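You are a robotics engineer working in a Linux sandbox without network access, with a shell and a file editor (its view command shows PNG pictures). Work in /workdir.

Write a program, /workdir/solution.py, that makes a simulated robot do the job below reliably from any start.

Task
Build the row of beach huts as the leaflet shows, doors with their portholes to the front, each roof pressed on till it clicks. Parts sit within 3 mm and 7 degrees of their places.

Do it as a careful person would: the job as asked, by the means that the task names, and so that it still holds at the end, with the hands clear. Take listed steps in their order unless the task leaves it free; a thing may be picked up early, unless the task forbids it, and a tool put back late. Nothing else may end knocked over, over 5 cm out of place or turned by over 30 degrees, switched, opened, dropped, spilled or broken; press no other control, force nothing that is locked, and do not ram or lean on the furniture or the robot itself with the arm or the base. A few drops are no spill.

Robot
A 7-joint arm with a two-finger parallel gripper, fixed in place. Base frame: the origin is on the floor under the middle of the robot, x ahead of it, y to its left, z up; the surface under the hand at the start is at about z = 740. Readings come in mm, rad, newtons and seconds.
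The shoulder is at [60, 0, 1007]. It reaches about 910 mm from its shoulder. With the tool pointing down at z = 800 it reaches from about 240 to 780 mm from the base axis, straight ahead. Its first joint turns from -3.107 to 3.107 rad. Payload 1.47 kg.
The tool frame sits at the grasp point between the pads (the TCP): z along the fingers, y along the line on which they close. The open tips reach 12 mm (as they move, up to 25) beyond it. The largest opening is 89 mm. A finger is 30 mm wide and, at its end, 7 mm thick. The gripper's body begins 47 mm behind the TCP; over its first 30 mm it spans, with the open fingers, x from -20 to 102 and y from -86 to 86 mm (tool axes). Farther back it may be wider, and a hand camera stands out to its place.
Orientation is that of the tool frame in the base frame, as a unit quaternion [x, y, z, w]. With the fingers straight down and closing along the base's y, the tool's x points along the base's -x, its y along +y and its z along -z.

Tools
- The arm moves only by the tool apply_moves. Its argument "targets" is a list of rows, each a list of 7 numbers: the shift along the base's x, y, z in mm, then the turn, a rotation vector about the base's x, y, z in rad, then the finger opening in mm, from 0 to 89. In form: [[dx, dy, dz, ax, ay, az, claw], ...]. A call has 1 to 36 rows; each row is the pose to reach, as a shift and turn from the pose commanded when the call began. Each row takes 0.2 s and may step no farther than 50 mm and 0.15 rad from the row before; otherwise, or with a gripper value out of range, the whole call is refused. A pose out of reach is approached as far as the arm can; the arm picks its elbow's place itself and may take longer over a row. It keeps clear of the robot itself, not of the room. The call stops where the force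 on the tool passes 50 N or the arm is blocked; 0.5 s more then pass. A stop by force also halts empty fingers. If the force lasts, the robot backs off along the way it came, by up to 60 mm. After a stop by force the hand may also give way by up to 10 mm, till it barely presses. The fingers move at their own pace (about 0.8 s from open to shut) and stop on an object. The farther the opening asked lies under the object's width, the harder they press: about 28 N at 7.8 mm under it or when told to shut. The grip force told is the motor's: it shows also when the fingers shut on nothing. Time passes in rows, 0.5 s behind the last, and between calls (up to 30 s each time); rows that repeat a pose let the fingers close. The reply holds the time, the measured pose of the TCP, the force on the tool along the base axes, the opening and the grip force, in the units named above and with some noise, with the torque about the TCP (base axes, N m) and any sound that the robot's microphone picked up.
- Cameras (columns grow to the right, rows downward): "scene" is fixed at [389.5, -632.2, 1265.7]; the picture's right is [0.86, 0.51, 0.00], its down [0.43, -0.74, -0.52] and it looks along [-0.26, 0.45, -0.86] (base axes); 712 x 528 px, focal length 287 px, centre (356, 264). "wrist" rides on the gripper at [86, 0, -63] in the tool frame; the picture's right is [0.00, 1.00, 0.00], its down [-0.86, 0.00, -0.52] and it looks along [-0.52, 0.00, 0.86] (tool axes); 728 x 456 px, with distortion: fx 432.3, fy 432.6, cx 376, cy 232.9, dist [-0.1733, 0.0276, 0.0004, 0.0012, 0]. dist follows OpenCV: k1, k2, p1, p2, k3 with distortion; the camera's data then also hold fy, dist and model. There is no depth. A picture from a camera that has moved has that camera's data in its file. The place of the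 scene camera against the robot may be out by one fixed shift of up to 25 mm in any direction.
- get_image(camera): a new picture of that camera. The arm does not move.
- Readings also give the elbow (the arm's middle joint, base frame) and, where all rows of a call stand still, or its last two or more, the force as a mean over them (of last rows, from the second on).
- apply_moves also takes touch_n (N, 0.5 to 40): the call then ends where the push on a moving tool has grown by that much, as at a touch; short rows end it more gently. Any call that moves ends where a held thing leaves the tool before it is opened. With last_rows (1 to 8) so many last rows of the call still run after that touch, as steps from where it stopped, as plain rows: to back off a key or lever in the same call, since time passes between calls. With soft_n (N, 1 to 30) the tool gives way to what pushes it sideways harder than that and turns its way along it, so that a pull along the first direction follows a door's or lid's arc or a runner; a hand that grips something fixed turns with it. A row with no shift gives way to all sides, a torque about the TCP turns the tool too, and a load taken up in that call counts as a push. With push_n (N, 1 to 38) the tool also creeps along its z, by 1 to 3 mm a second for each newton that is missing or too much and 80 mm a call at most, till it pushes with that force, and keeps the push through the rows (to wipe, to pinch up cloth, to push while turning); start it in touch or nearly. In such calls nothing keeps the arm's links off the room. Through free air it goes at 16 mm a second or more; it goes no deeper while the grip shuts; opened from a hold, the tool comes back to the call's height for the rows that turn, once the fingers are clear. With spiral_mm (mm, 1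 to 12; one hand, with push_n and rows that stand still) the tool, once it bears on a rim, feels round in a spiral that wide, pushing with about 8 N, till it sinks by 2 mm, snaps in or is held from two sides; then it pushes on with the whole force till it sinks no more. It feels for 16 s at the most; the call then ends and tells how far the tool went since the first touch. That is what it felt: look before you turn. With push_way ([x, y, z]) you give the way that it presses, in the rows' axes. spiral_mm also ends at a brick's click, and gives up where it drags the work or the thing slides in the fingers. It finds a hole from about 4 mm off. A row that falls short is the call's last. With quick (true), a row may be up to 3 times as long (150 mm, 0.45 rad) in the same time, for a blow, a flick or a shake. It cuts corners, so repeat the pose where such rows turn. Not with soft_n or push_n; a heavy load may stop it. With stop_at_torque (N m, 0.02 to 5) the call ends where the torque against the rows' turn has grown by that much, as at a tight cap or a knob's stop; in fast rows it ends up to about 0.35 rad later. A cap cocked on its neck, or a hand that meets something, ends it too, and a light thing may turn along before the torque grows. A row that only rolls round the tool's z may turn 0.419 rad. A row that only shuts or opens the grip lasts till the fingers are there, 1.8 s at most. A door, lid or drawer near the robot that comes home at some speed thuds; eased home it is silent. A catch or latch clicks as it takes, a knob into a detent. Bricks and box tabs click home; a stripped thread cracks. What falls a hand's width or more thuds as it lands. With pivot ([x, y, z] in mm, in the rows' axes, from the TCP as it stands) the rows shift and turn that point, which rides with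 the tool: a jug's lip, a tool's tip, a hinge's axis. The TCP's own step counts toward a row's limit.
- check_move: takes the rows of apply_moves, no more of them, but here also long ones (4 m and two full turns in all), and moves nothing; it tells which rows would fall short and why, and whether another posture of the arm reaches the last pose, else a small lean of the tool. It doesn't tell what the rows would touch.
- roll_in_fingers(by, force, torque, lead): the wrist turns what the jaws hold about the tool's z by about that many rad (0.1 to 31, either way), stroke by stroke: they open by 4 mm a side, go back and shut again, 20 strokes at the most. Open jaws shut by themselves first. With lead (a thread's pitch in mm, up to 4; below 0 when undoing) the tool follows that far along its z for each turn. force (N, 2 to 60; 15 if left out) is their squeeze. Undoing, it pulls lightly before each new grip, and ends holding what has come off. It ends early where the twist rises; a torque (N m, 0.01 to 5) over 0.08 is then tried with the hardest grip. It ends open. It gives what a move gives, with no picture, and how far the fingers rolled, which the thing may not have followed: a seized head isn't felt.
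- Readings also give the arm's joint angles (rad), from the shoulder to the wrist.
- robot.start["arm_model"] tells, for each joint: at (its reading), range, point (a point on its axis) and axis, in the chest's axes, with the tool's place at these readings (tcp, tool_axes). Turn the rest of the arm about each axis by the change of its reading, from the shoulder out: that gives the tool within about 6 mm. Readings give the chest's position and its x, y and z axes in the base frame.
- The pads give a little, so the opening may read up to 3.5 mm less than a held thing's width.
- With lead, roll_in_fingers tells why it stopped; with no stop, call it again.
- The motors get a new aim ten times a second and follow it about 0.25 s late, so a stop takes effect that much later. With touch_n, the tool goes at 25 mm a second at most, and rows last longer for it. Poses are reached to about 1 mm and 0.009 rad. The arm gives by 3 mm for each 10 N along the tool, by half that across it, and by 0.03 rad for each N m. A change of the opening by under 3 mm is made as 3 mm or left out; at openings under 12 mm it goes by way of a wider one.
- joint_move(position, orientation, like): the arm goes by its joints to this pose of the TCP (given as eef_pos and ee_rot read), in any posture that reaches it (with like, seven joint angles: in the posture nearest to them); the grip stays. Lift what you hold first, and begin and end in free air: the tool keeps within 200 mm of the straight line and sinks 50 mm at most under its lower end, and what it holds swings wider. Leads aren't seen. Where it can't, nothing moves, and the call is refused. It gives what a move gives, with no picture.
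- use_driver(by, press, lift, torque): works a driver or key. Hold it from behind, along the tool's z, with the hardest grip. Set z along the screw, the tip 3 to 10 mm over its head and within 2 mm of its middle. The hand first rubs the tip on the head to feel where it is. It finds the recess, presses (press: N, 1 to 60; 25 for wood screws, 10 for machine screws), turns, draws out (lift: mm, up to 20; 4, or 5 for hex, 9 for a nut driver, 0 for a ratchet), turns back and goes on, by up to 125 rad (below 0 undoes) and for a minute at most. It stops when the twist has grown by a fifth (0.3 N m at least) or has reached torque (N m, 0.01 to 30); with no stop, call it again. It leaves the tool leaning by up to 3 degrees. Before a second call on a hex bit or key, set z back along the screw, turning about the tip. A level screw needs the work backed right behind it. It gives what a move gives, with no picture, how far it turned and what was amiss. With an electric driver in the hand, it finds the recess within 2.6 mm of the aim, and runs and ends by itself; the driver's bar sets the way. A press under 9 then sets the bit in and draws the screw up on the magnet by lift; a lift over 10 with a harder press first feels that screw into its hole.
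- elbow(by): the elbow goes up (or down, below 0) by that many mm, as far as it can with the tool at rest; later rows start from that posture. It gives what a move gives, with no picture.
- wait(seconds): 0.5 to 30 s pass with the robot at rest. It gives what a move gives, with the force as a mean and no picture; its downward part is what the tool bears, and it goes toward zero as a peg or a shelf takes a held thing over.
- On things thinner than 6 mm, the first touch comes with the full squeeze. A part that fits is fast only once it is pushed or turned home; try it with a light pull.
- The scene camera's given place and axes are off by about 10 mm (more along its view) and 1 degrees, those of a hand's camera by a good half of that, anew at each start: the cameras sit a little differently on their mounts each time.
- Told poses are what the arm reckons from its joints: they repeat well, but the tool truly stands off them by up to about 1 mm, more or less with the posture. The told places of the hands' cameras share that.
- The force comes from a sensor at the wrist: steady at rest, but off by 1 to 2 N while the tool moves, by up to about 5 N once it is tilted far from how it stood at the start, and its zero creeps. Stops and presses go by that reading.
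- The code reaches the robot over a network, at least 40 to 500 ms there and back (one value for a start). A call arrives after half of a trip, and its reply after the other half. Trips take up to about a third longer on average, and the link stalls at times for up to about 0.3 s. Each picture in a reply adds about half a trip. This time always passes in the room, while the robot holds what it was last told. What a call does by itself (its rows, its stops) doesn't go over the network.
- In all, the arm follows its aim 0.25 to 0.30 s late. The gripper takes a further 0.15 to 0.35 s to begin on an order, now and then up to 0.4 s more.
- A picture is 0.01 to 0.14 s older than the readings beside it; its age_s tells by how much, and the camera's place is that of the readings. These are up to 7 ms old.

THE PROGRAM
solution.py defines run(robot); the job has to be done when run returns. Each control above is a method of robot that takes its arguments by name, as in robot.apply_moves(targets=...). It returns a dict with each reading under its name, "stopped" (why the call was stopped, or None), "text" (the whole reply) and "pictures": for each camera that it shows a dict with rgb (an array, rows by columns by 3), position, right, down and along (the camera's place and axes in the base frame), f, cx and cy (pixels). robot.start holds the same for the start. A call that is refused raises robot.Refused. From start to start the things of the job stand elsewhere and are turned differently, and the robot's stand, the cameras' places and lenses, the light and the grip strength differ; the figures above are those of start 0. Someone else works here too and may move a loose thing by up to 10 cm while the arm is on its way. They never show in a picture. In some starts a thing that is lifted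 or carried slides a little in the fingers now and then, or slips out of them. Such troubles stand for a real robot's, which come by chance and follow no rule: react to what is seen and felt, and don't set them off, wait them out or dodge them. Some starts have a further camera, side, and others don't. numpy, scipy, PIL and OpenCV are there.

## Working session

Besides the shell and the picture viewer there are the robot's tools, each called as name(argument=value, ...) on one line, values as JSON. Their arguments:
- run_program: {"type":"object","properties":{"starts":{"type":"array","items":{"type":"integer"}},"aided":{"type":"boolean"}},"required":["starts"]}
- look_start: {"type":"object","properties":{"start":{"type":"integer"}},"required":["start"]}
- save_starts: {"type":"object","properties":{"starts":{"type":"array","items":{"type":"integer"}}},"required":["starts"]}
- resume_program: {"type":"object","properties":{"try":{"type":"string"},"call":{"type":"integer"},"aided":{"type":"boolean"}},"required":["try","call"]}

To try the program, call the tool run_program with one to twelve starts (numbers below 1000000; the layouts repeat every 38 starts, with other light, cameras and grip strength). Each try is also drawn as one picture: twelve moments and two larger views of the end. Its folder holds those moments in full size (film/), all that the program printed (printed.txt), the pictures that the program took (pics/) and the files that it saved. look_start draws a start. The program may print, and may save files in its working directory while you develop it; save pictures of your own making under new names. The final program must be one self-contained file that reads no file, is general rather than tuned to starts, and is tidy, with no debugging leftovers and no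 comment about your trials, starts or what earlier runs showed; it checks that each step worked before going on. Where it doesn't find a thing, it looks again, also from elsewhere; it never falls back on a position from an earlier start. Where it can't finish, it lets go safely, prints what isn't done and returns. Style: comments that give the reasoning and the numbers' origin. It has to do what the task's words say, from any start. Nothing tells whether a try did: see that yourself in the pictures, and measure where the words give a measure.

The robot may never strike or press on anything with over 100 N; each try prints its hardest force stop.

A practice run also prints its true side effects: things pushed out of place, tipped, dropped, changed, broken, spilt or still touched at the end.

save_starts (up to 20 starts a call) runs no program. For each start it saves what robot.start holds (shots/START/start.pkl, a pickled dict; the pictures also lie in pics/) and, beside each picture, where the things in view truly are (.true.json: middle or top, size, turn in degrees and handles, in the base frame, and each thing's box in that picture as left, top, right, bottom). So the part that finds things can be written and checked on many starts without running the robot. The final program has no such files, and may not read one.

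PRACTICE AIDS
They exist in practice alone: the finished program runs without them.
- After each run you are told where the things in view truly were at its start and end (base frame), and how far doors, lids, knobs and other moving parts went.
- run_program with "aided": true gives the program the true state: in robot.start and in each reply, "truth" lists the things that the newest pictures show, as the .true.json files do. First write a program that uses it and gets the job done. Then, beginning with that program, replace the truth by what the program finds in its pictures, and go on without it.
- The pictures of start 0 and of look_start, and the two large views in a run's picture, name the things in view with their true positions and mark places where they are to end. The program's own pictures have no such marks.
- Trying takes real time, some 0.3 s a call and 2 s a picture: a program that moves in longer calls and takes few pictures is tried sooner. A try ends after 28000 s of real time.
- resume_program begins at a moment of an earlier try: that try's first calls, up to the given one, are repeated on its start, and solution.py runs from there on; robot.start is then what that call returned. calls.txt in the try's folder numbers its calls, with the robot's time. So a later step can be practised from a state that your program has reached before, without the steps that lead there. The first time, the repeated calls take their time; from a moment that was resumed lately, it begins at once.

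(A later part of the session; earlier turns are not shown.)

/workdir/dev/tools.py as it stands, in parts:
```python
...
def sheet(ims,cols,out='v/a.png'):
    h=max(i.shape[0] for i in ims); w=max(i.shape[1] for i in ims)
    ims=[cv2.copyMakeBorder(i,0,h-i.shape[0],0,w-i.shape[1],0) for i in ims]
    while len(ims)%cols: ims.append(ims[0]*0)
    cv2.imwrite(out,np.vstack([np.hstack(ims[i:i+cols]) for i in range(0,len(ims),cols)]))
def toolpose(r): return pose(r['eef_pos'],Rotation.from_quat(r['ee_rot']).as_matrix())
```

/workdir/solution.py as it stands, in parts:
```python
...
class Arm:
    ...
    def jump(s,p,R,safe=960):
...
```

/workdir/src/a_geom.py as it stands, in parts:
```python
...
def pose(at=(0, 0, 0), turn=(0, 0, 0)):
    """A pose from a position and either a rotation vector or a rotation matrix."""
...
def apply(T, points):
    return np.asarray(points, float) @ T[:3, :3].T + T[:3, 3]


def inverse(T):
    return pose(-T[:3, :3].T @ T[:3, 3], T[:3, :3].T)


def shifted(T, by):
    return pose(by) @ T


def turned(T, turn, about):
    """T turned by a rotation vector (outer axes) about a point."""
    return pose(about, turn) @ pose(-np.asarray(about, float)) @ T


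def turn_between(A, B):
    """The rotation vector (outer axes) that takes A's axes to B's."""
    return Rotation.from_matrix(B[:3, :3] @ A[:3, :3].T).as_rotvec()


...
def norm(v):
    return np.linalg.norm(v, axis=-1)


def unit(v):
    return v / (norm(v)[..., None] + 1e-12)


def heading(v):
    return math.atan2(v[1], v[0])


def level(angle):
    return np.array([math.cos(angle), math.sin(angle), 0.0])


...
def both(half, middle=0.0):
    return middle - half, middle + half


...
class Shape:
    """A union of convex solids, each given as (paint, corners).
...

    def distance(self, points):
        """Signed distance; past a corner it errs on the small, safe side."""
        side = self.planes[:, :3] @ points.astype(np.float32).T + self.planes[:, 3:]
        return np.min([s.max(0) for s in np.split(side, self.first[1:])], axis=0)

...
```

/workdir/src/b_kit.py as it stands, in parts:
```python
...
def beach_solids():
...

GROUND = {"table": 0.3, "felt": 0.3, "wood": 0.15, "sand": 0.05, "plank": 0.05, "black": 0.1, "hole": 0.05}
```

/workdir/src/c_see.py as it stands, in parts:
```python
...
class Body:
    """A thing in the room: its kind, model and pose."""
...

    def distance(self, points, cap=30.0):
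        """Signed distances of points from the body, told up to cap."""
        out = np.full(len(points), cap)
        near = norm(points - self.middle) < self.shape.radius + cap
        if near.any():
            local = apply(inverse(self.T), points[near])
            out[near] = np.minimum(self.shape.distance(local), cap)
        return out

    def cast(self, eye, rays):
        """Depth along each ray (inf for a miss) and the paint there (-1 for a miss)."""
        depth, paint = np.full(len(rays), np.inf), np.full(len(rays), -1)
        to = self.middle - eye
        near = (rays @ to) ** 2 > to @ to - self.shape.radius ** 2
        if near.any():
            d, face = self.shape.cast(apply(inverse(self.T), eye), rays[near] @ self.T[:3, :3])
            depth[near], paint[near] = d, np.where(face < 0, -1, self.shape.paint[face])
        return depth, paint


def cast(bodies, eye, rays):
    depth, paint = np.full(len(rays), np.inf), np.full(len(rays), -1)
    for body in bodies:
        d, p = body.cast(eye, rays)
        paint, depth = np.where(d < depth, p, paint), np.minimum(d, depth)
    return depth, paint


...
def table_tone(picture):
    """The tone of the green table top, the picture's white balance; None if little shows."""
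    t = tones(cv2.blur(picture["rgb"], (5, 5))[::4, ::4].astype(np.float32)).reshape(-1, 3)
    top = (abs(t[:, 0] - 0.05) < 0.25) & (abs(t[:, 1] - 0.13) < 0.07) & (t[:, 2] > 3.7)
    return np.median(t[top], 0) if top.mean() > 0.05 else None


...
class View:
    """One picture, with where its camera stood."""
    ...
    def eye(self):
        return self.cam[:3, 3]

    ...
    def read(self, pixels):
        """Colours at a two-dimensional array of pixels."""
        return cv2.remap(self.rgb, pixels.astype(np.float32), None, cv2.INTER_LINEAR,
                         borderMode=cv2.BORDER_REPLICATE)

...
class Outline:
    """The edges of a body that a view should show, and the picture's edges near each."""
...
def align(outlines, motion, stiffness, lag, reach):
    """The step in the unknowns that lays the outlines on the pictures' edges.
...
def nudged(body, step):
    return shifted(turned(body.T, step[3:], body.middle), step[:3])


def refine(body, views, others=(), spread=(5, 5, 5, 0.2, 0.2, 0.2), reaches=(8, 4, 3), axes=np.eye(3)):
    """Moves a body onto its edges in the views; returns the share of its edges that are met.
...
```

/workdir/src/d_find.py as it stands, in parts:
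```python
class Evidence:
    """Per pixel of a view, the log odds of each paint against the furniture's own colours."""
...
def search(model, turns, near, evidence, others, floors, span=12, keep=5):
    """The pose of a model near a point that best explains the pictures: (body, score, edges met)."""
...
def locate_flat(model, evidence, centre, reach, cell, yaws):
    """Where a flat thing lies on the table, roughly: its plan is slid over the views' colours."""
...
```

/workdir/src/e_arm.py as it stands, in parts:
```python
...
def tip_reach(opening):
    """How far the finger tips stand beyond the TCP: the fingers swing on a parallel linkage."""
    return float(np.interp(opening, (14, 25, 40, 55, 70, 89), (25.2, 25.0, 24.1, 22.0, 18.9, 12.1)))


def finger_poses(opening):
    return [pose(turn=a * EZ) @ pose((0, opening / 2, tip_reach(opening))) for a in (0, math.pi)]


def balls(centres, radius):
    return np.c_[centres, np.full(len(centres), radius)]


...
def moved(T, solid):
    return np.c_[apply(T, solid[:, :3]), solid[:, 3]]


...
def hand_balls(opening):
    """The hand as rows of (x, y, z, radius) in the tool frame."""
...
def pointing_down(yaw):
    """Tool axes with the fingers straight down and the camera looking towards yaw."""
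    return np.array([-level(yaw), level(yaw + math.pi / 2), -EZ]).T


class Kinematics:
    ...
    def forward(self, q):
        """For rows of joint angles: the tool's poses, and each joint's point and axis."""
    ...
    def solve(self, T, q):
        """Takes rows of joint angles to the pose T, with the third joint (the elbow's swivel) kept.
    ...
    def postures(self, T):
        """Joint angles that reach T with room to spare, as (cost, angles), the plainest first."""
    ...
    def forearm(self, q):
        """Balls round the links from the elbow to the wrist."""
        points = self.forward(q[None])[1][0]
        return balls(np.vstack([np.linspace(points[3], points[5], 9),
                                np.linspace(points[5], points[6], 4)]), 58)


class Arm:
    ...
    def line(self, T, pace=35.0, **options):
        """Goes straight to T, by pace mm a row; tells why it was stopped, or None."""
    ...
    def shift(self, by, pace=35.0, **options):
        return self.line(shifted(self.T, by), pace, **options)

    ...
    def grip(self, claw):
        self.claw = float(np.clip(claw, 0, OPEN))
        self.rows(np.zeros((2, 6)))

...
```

View /workdir/v/a.png

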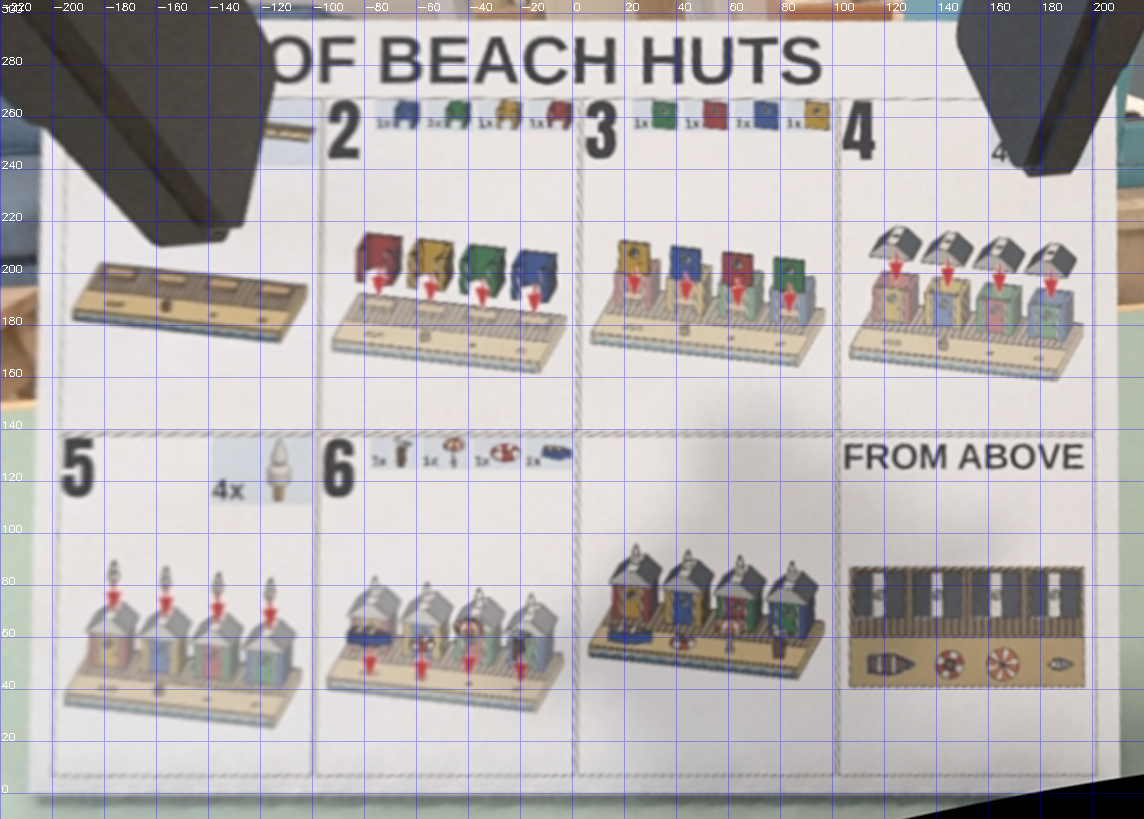

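```bash
cd /workdir
python3 - <<'E'
s=open('/workdir/src/b_kit.py').read()
s=s.replace('''
GROUND =''','''
def leaflet_solids():
    return [("white", box(both(210), (0, 2), (0, 297)))]


GROUND =''')
open('/workdir/src/b_kit.py','w').write(s)
E
cat > src/f_room.py <<'E'
# ----------------------------------------------------------------------------------------
# The room: what stands where, and getting about in it
# ----------------------------------------------------------------------------------------


def clearance(solids, bodies, cap=12.0):
    """The least gap between bodies and each set of balls in solids, told up to cap."""
    flat = solids.reshape(-1, 4)
    gap = np.full(len(flat), cap)
    low, high = (flat[:, :3] - flat[:, 3:]).min(0) - cap, (flat[:, :3] + flat[:, 3:]).max(0) + cap
    for body in bodies:
        corners = apply(body.T, body.shape.all)
        a, b = corners.min(0), corners.max(0)
        if (a < high).all() and (b > low).all():
            near = np.flatnonzero((abs(flat[:, :3] - (a + b) / 2) - (b - a) / 2).max(1) < flat[:, 3] + cap)
            gap[near] = np.minimum(gap[near], body.distance(flat[near, :3]) - flat[near, 3])
    return gap.reshape(solids.shape[:-1]).min(-1)


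class Room:
    """The things as they were last seen, and the arm among them."""

    def __init__(self, robot):
        self.arm = Arm(robot)
        self.table = 740.0    # its height as the task tells it, until it has been felt
        self.balance = None
        self.beach = self.leaflet = None
        self.trays, self.loose, self.built = [], [], []
        self.held = None      # a Body, posed in the tool's frame

    @property
    def furniture(self):
        return [b for b in (self.beach, self.leaflet, *self.trays) if b]

    @property
    def bodies(self):
        return self.furniture + self.built + self.loose

    def view(self):
        """A new picture from the wrist camera."""
        arm = self.arm
        picture = arm.picture()
        if self.balance is None:
            self.balance = table_tone(picture)
        view = View(picture, self.balance, arm.mount)
        view.tool = view.told @ inverse(CAMERA)
        view.blinds = [Body("finger", FINGER, view.tool @ T) for T in finger_poses(arm.opening)]
        return view

    def load(self):
        """Balls round the hand and what it holds, in the tool's frame."""
        hand = hand_balls(self.arm.opening)
        hand = np.vstack([hand[hand[:, 3] == 0][::7] + (0, 0, 0, 3), hand[hand[:, 3] > 0]])
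        if self.held is None:
            return hand
        return np.vstack([hand, balls(apply(self.held.T, self.held.shape.skin[::15]), 3)])

    def room_at(self, poses, load, joints=(), cap=30.0):
        """The least gap between anything and the load at these poses, or the arm at these joints."""
        solid = np.vstack([moved(T, load) for T in poses] + [self.arm.kinematics.forearm(q) for q in joints])
        return min(clearance(solid, self.bodies, cap), (solid[:, 2] - solid[:, 3]).min() - self.table)

    def travel(self, T, q):
        """Takes the tool to T, a pose in free air, in the posture q; tells whether it got there."""
        arm, load = self.arm, self.load()
        step = np.r_[T[:3, 3] - arm.T[:3, 3], turn_between(arm.T, T)]
        if abs(q - arm.joints).max() < 1.1 and abs(q[2] - arm.joints[2]) < 0.45:
            way = [shifted(turned(arm.T, s * step[3:], arm.T[:3, 3]), s * step[:3])
                   for s in np.linspace(0, 1, 3 + int(norm(step[:3]) / 25))]
            ends = min(self.room_at([end], load) for end in (arm.T, T))
            if self.room_at(way, load) > min(20, ends - 1):
                return not arm.line(T)
        # joint_move may sink by 50 mm, so it is begun and ended that far over the things.
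        ceiling = 50 + max(apply(b.T, b.shape.all)[:, 2].max() for b in self.bodies if b is not self.leaflet)

        def raised(P):
            solid = moved(P, load)
            return shifted(P, max(0, ceiling - (solid[:, 2] - solid[:, 3]).min()) * EZ)

        if raised(arm.T)[2, 3] > arm.T[2, 3] + 3 and arm.line(raised(arm.T)):
            return False
        for stops in self._routes(raised(T), q, load):
            if all(arm.jump(*stop) for stop in stops):
                return not arm.line(T)
        return False

    def _routes(self, T, q, load):
        """Lists of (pose, joints) that lead to T clear of the leaflet, the most direct first."""
        kinematics = self.arm.kinematics

        def stop(P, like, radius=np.inf):
            out = (P[:3, 3] - kinematics.shoulder) * (1, 1, 0)
            for back in max(0, norm(out) - radius) + np.array([0, 20, 50]):
                Q = shifted(P, -back * unit(out))
                joints, margin = kinematics.solve(Q, [like])
                if margin[0] > 0.02:
                    break
            return Q, joints[0]

        end = stop(T, q)
        for radius, first, last in ((0, 0, 0), (450, 1, 0), (450, 0, 1), (450, 1, 1), (330, 1, 1)):
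            stops = [stop(self.arm.T, self.arm.joints, radius)] * first + [stop(T, q, radius)] * last + [end]
            joints = [self.arm.joints] + [s[1] for s in stops]
            way = np.vstack([np.linspace(a, b, 14)[1:] for a, b in zip(joints, joints[1:])])
            ends = min(self.room_at([P], load, [j]) for P, j in (end, (self.arm.T, self.arm.joints)))
            if self.room_at(kinematics.forward(way)[0], load, way[::3]) > min(25, ends - 5):
                yield stops

    def look_at(self, point, yaw, distance, lean=0.0):
        """A view of a point towards about that yaw, or None; the tool leans out where reach is short."""
        load, options = self.load(), []
        across = np.cross(unit((point - self.arm.kinematics.shoulder) * (1, 1, 0)), EZ)
        for turn, tilt in itertools.product((0, 15, -15, 30, -30, 50, -50), (0, 12, 24, 36, -12)):
            R = pose(turn=tilt * DEG * across) @ pose(turn=pointing_down(yaw + turn * DEG)) @ pose(turn=-lean * EY)
            options.append((abs(turn) / 30 + abs(tilt) / 15, (R @ CAMERA)[:3, :3]))
        found = []
        for cost, R in sorted(options, key=lambda o: o[0]):
            if found and cost > min(f[0] for f in found):
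                break
            for back in range(0, 100, 20):
                T = pose(point - (distance + back) * R[:, 2], R) @ inverse(CAMERA)
                if self.room_at([T], load) > 20:
                    found += [(cost + back / 50 + c, T, q) for c, q in self.arm.kinematics.postures(T)[:1]
                              if self.room_at([], load, [q]) > 20]
                    break
        for _, T, q in sorted(found, key=lambda f: f[0])[:2]:
            if self.travel(T, q):
                return self.view()
        return None
E
python3 - <<'E'
s=open('/workdir/src/c_see.py').read()
a=s.index('    def distance(self, points, cap=30.0):'); b=s.index('    def cast(self, eye, rays):')
s=s[:a]+'''    def distance(self, points):
        return self.shape.distance(apply(inverse(self.T), points))

'''+s[b:]
open('/workdir/src/c_see.py','w').write(s)
E
cat > dev/collect.py <<'E'

import pickle
def run(robot):
    room=Room(robot); arm=room.arm; log=[]
    M=Body('beach',Shape(beach_solids(),4),np.eye(4))
    found=[]
    for n in ('scene','wrist'):
        p=robot.start['pictures'][n]; bal=table_tone(p)
        if n=='wrist': room.balance=bal
        found.append(locate_flat(M,[Evidence(View(p,bal))],np.array([300,0,760.]),900,10,np.arange(36)*10*DEG))
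    room.beach=max(found,key=lambda f:f[1])[0]; B=room.beach.T; yaw=heading(B[:3,1])
    LS=Shape(leaflet_solids(),8)
    room.leaflet=Body('leaflet',Shape([('white',box(both(320),(0,2),(0,300)))],20),B@pose((0,120,-14),-30*DEG*EX))
    op=arm.picture
    def picture():
        r=robot.get_image(camera='wrist'); p=r['pictures']['wrist']
        log.append(dict(tag=tag,pic={**p,'rgb':cv2.imencode('.png',p['rgb'])[1]},truth=r.get('truth'),last={k:v for k,v in arm.reply.items() if k not in('pictures','truth')})); return p
    arm.picture=picture
    def look(t,p,a,d,lean=0):
        nonlocal tag; tag=t
        v=room.look_at(apply(B,p),yaw+a*DEG,d,lean*DEG); print(t,p,a,v is not None,arm.joints.round(2),arm.reply['clock']); return v
    tag=''
    v=look('first',(0,90,40),20,400,15)
    L=Body('leaflet',LS,np.eye(4)); near=apply(B,(0,260,0)); e=[Evidence(v)]
    for span,yaws in ((100,(-15,0,15)),(30,(-15,-8,0,8,15))):
        L,sc,met=search(L,[(B@pose(turn=a*DEG*EZ)@pose(turn=-30*DEG*EX))[:3,:3] for a in yaws],near,e,[],[746],span,2); near=L.middle
        print('leaflet',(inverse(B)@L.T)[:3,3],sc,met)
    room.leaflet=L
    look('leaflet',apply(inverse(B)@L.T,(0,0,170)),-15,270,25)
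    for x,a in ((-60,-40),(-60,-110),(0,180),(60,110),(60,40),(0,-25)): look('beach',(x,-10,0),a,200)
    for t,p in (('right',(340,-60,-10)),('left',(-340,-100,-10))):
        for a in (-45,-135,135,45): look(t,p,a,330)
    for a in (90,-90): look('front',(0,-190,-10),a,330)
    pickle.dump(log,open('log.pkl','wb'))
E
cat > dev/mk.sh <<'E'
#!/bin/bash
# usage: mk.sh [extra file appended]
cd /workdir; cat src/[a-z]_*.py $1 > solution.py; python3 -m py_compile solution.py && wc -l solution.py
E
chmod +x dev/mk.sh; for f in src/*.py; do python3 - "$f" <<'E'
import sys
s=open(sys.argv[1]).read().strip('\n')+'\n\n\n'; open(sys.argv[1],'w').write(s)
E
done; dev/mk.sh dev/collect.py
```

```text
964 solution.py
```

run_program(starts=[0], aided=true)

```text
start 0: the program ran to its end; ended at 75 s after 51 calls; force stops 0; side effects: none; picture: runs/009_start0/film.png
truly, at the start (base frame, mm): model beach middle [435.0, -499.0, 756.0], turned -126.0 degrees; red beach hut middle [544.0, -259.0, 774.0], turned -176.0 degrees; yellow hut door middle [228.0, -624.0, 775.0], turned -135.0 degrees; finial middle [40.0, -742.0, 768.0], turned 86.0 degrees; yellow beach hut middle [605.0, -61.0, 774.0], turned -132.0 degrees; blue hut door middle [271.0, -666.0, 775.0], turned -135.0 degrees; finial middle [179.0, -636.0, 768.0], turned 55.0 degrees; green beach hut middle [487.0, -192.0, 774.0], turned -132.0 degrees; red hut door middle [179.0, -673.0, 775.0], turned -135.0 degrees; finial middle [85.0, -633.0, 768.0], turned -26.0 degrees; blue beach hut middle [546.0, -127.0, 774.0], turned -132.0 degrees; green hut door middle [222.0, -716.0, 775.0], turned -135.0 degrees; finial middle [98.0, -663.0, 770.0], turned -135.0 degrees; rowing boat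 middle [-62.0, -676.0, 753.0], turned 43.0 degrees; gull post middle [161.0, -544.0, 766.0], turned 2.0 degrees; parasol middle [37.0, -559.0, 770.0], turned 136.0 degrees
truly, at the end (base frame, mm): model beach middle [435.0, -499.0, 756.0], turned -126.0 degrees; red beach hut middle [544.0, -259.0, 774.0], turned -176.0 degrees; yellow hut door middle [228.0, -624.0, 775.0], turned -135.0 degrees; finial middle [40.0, -742.0, 768.0], turned 86.0 degrees; yellow beach hut middle [605.0, -61.0, 774.0], turned -132.0 degrees; blue hut door middle [271.0, -666.0, 775.0], turned -135.0 degrees; finial middle [179.0, -636.0, 768.0], turned 55.0 degrees; green beach hut middle [487.0, -192.0, 774.0], turned -132.0 degrees; red hut door middle [179.0, -673.0, 775.0], turned -135.0 degrees; finial middle [85.0, -633.0, 768.0], turned -26.0 degrees; blue beach hut middle [546.0, -127.0, 774.0], turned -132.0 degrees; green hut door middle [222.0, -716.0, 775.0], turned -135.0 degrees; finial middle [98.0, -663.0, 770.0], turned -135.0 degrees; rowing boat middle [-62.0, -676.0, 753.0], turned 43.0 degrees; gull post middle [161.0, -544.0, 766.0], turned 2.0 degrees; parasol middle [37.0, -559.0, 770.0], turned 136.0 degrees
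first (0, 90, 40) 20 True [-1.14  0.14  0.    1.73  0.2   1.09  2.28] 2.4
leaflet [-46.79008495 150.13005092 -11.61398876] 93320.87079686917 0.2402335781388568
leaflet [-36.82931353 165.46595825 -25.88322061] 86762.27196433327 0.35269295939484885
leaflet [-26.76722775 228.126683   131.82660154] -15 True [-0.72  0.67  0.01  1.08 -0.25  1.02 -2.55] 10.0
beach (-60, -10, 0) -40 True [-0.86  0.51  0.06  1.64 -0.04  0.99 -2.54] 12.5
beach (-60, -10, 0) -110 True [-0.79  0.56 -0.01  1.56  0.    1.02 -1.32] 16.0
beach (0, -10, 0) 180 True [-0.9   0.66 -0.02  1.4   0.02  1.08 -0.23] 19.4
beach (60, -10, 0) 110 True [-1.04  0.7   0.    1.33 -0.    1.11  0.88] 22.8
beach (60, -10, 0) 40 True [-1.06  0.62  0.03  1.46 -0.02  1.06  2.11] 26.4
beach (0, -10, 0) -25 True [-0.94  0.54  0.03  1.59 -0.02  1.01 -2.64] 33.9
right (340, -60, -10) -45 True [-1.3   0.68 -0.12  1.07  0.08  1.4  -2.8 ] 36.7
right (340, -60, -10) -135 True [-1.27  0.66 -0.02  1.17 -0.02  1.11 -1.36] 40.6
right (340, -60, -10) 135 True [-1.4   0.56 -0.03  1.37  0.03  0.79  0.04] 44.3
right (340, -60, -10) 45 True [-1.56  0.6   0.03  1.28  0.01  1.05  1.51] 48.1
left (-340, -100, -10) -45 True [-0.22  0.18  0.04  1.81 -0.01  1.16 -1.83] 54.0
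left (-340, -100, -10) -135 True [-0.26  0.57 -0.    1.25 -0.    1.32 -0.36] 57.8
left (-340, -100, -10) 135 True [-0.42  0.41 -0.04  1.5   0.02  1.24  1.01] 61.5
left (-340, -100, -10) 45 True [-0.3   0.02 -0.1   2.01  0.01  1.11  2.65] 65.5
front (0, -190, -10) 90 True [-0.7   0.03 -0.49  2.01  0.02  1.1   1.07] 69.4
front (0, -190, -10) -90 True [-0.76 -0.14 -0.06  2.19 -0.01  1.09 -1.69] 74.9
```

```bash
cd /workdir; cat >> dev/tools.py <<'E'
def readlog(run):
    L=pickle.load(open(f'/workdir/runs/{run}/log.pkl','rb'))
    for e in L: e['pic']['rgb']=cv2.imdecode(e['pic']['rgb'],1)
    return L
E
cat > /tmp/r.py <<'E'
exec(open('/workdir/dev/tools.py').read())
L=readlog(sys.argv[1])
sheet([cv2.resize(e['pic']['rgb'][:,:,::-1],None,fx=.5,fy=.5,interpolation=cv2.INTER_AREA) for e in L],4)
print(L[12]['truth'])
E
python3 /tmp/r.py 009_start0 | cut -c1-1500
```

```text
[{'name': 'model beach', 'centre': [435.0, -499.0, 756.0], 'size': [296.0, 150.0, 32.0], 'yaw': -126.0, 'tilt': 0, 'foot_top_z': [740.0, 772.0]}, {'name': 'red beach hut', 'centre': [544.0, -259.0, 774.0], 'size': [52.0, 52.0, 52.0], 'yaw': -176.0, 'tilt': 0, 'foot_top_z': [748.0, 800.0]}, {'name': 'yellow hut door', 'centre': [228.0, -624.0, 775.0], 'size': [43.0, 5.0, 51.0], 'yaw': -135.0, 'tilt': 0, 'foot_top_z': [750.0, 801.0]}, {'name': 'finial', 'centre': [40.0, -742.0, 768.0], 'size': [13.0, 13.0, 40.0], 'yaw': 86.0, 'tilt': 0, 'foot_top_z': [748.0, 788.0]}, {'name': 'yellow beach hut', 'centre': [605.0, -61.0, 774.0], 'size': [52.0, 52.0, 52.0], 'yaw': -132.0, 'tilt': 0, 'foot_top_z': [748.0, 800.0]}, {'name': 'blue hut door', 'centre': [271.0, -666.0, 775.0], 'size': [43.0, 5.0, 51.0], 'yaw': -135.0, 'tilt': 0, 'foot_top_z': [750.0, 801.0]}, {'name': 'finial', 'centre': [179.0, -636.0, 768.0],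 'size': [13.0, 13.0, 40.0], 'yaw': 55.0, 'tilt': 0, 'foot_top_z': [748.0, 788.0]}, {'name': 'green beach hut', 'centre': [487.0, -192.0, 774.0], 'size': [52.0, 52.0, 52.0], 'yaw': -132.0, 'tilt': 0, 'foot_top_z': [748.0, 800.0]}, {'name': 'red hut door', 'centre': [179.0, -673.0, 775.0], 'size': [43.0, 5.0, 51.0], 'yaw': -135.0, 'tilt': 0, 'foot_top_z': [750.0, 801.0]}, {'name': 'finial', 'centre': [85.0, -633.0, 768.0], 'size': [13.0, 13.0, 40.0], 'yaw': -26.0, 'tilt': 0, 'foot_top_z': [748.0, 788.0]}, {'name': 'blue beach hut', 'centre': [546.0, -127.0, 774.0], 'size': [52.0,
```

View /workdir/v/a.png

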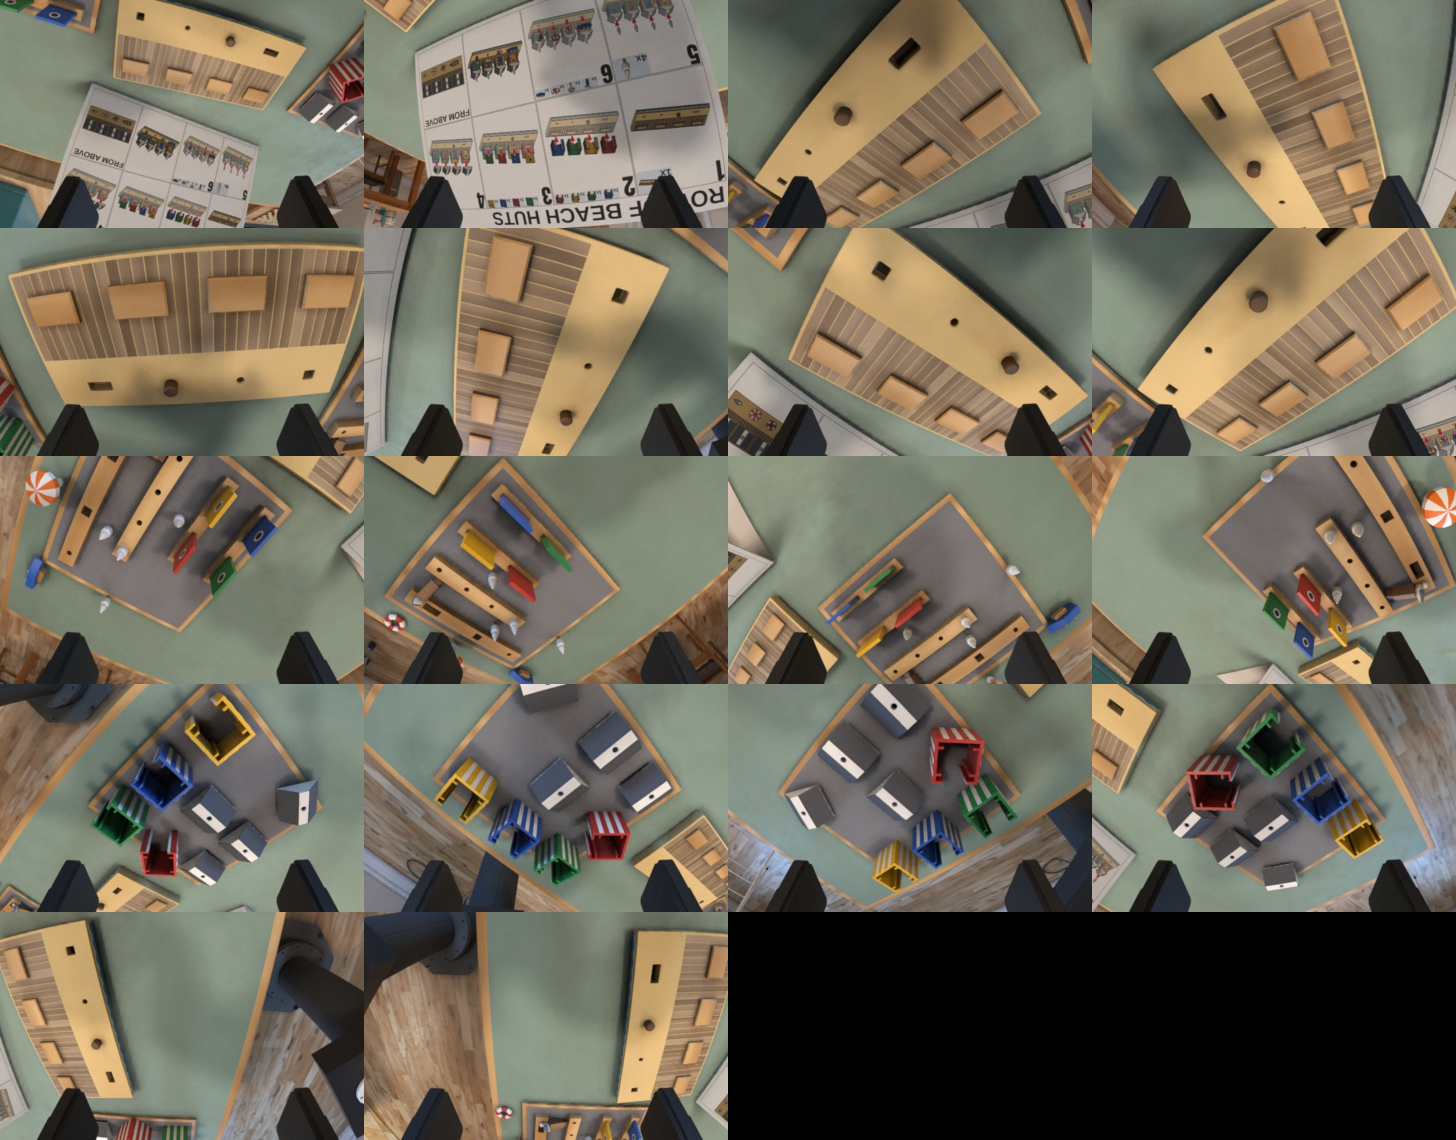

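```bash
cd /workdir; cat > src/g_survey.py <<'E'
# ----------------------------------------------------------------------------------------
# Taking stock
# ----------------------------------------------------------------------------------------


def calibrate(views, beach):
    """Fits the camera's place on the hand and the beach's pose to views from all round it.

    The beach's height has been felt and it lies level. Each view may stray by 0.3 mm, since
    the arm's reckoning does. Returns the mount and the share of edges met in each view.
    """
    count = len(views)
    spread = np.r_[20, 20, 0.1, 0.002, 0.002, 0.2, [8] * 3, [0.02] * 3, ([0.3] * 3 + [0.001] * 3) * count]
    total = np.zeros(len(spread))
    for reach in (30, 20, 12, 6, 3, 3):
        outlines, motion = [Outline(view, beach, [], reach) for view in views], []
        for i, (view, outline) in enumerate(zip(views, outlines)):
            own = -outline.motion(view.eye) @ np.kron(np.eye(2), view.cam[:3, :3])
            motion.append(np.hstack([outline.motion(beach.middle), own, np.kron(np.eye(count)[i], own)]))
        step, met, _ = align(outlines, np.vstack(motion), np.diag(spread ** -2.0), -total, reach)
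        total += step
        beach.T, mount = nudged(beach, step[:6]), pose(total[6:9], total[9:12])
        for view, stray in zip(views, total[12:].reshape(-1, 6)):
            view.cam = view.told @ mount @ pose(stray[:3], stray[3:])
    return mount, np.array([m.mean() for m in np.split(met, np.cumsum([o.count for o in outlines])[:-1])])


E
python3 - <<'E'
s=open('/workdir/dev/collect.py').read()
a=s.index("    for x,a in ((-60,-40)")
s=s[:a]+'''    v=look('beach',(0,-10,0),-25,230)
    room.beach,sc=locate_flat(M,[Evidence(v)],B[:3,3],110,4,heading(B[:3,0])+np.arange(-24,25,3)*DEG); B=room.beach.T; yaw=heading(B[:3,1])
    refine(room.beach,[v],spread=(5,5,3,.01,.01,.05),reaches=(16,8,4)); B=room.beach.T
    arm.grip(14)
    T=pose(apply(B,(80,-30,0))*(1,1,0)+(760+tip_reach(14)+12)*EZ,pointing_down(yaw-90*DEG))
    room.travel(shifted(T,50*EZ),arm.kinematics.postures(T)[0][1]); arm.line(T)
    st=arm.shift(-24*EZ,0.7,touch_n=3); z=arm.T[2,3]-tip_reach(arm.opening); touch=dict(z=z,op=arm.opening,force=arm.force,st=st)
    arm.claw=OPEN; arm.shift(60*EZ)
    for x,a in ((-60,-50),(-60,-110),(0,180),(60,110),(60,40)): look('beach',(x,-10,0),a,200)
    for a in (30,150,-90): look('right',(350,30,-10),a,330)
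    for a in (-150,-30,90): look('right',(350,-160,-10),a,330)
    for x,a in ((60,90),(0,180),(-60,-90)): look('front',(x,-190,-10),a,350)
    for a in (-45,-135,135,45): look('left',(-340,-110,-10),a,360)
    log[0]['touch']=touch; log[0]['B']=B; log[0]['L']=L.T; print('touch',z)
    pickle.dump(log,open('log.pkl','wb'))
'''
s=s.replace("print(t,p,a,v is not None,arm.joints.round(2),arm.reply['clock'])","v is None and print('no view',t,p,a)").replace("        print('leaflet',(inverse(B)@L.T)[:3,3],sc,met)\n","")
open('/workdir/dev/collect.py','w').write(s)
E
dev/mk.sh dev/collect.py; cat > /tmp/r.py <<'E'
exec(open('/workdir/dev/tools.py').read())
A=[]
for s in range(38):
    st=pickle.load(open(f'shots/{s}/start.pkl','rb')); v=View(st['pictures']['wrist'],(0,0,0)); D=inverse(toolpose(st)@CAMERA)@v.told
    A.append(np.r_[D[:3,3],turn_between(np.eye(4),D)*1e3])
print(np.mean(A,0),np.std(A,0))
E
python3 /tmp/r.py
```

```text
1000 solution.py
[-0.08 -0.   -0.14 -0.17 -0.06 -0.1 ] [0.62 0.47 0.27 0.9  1.04 1.07]
```

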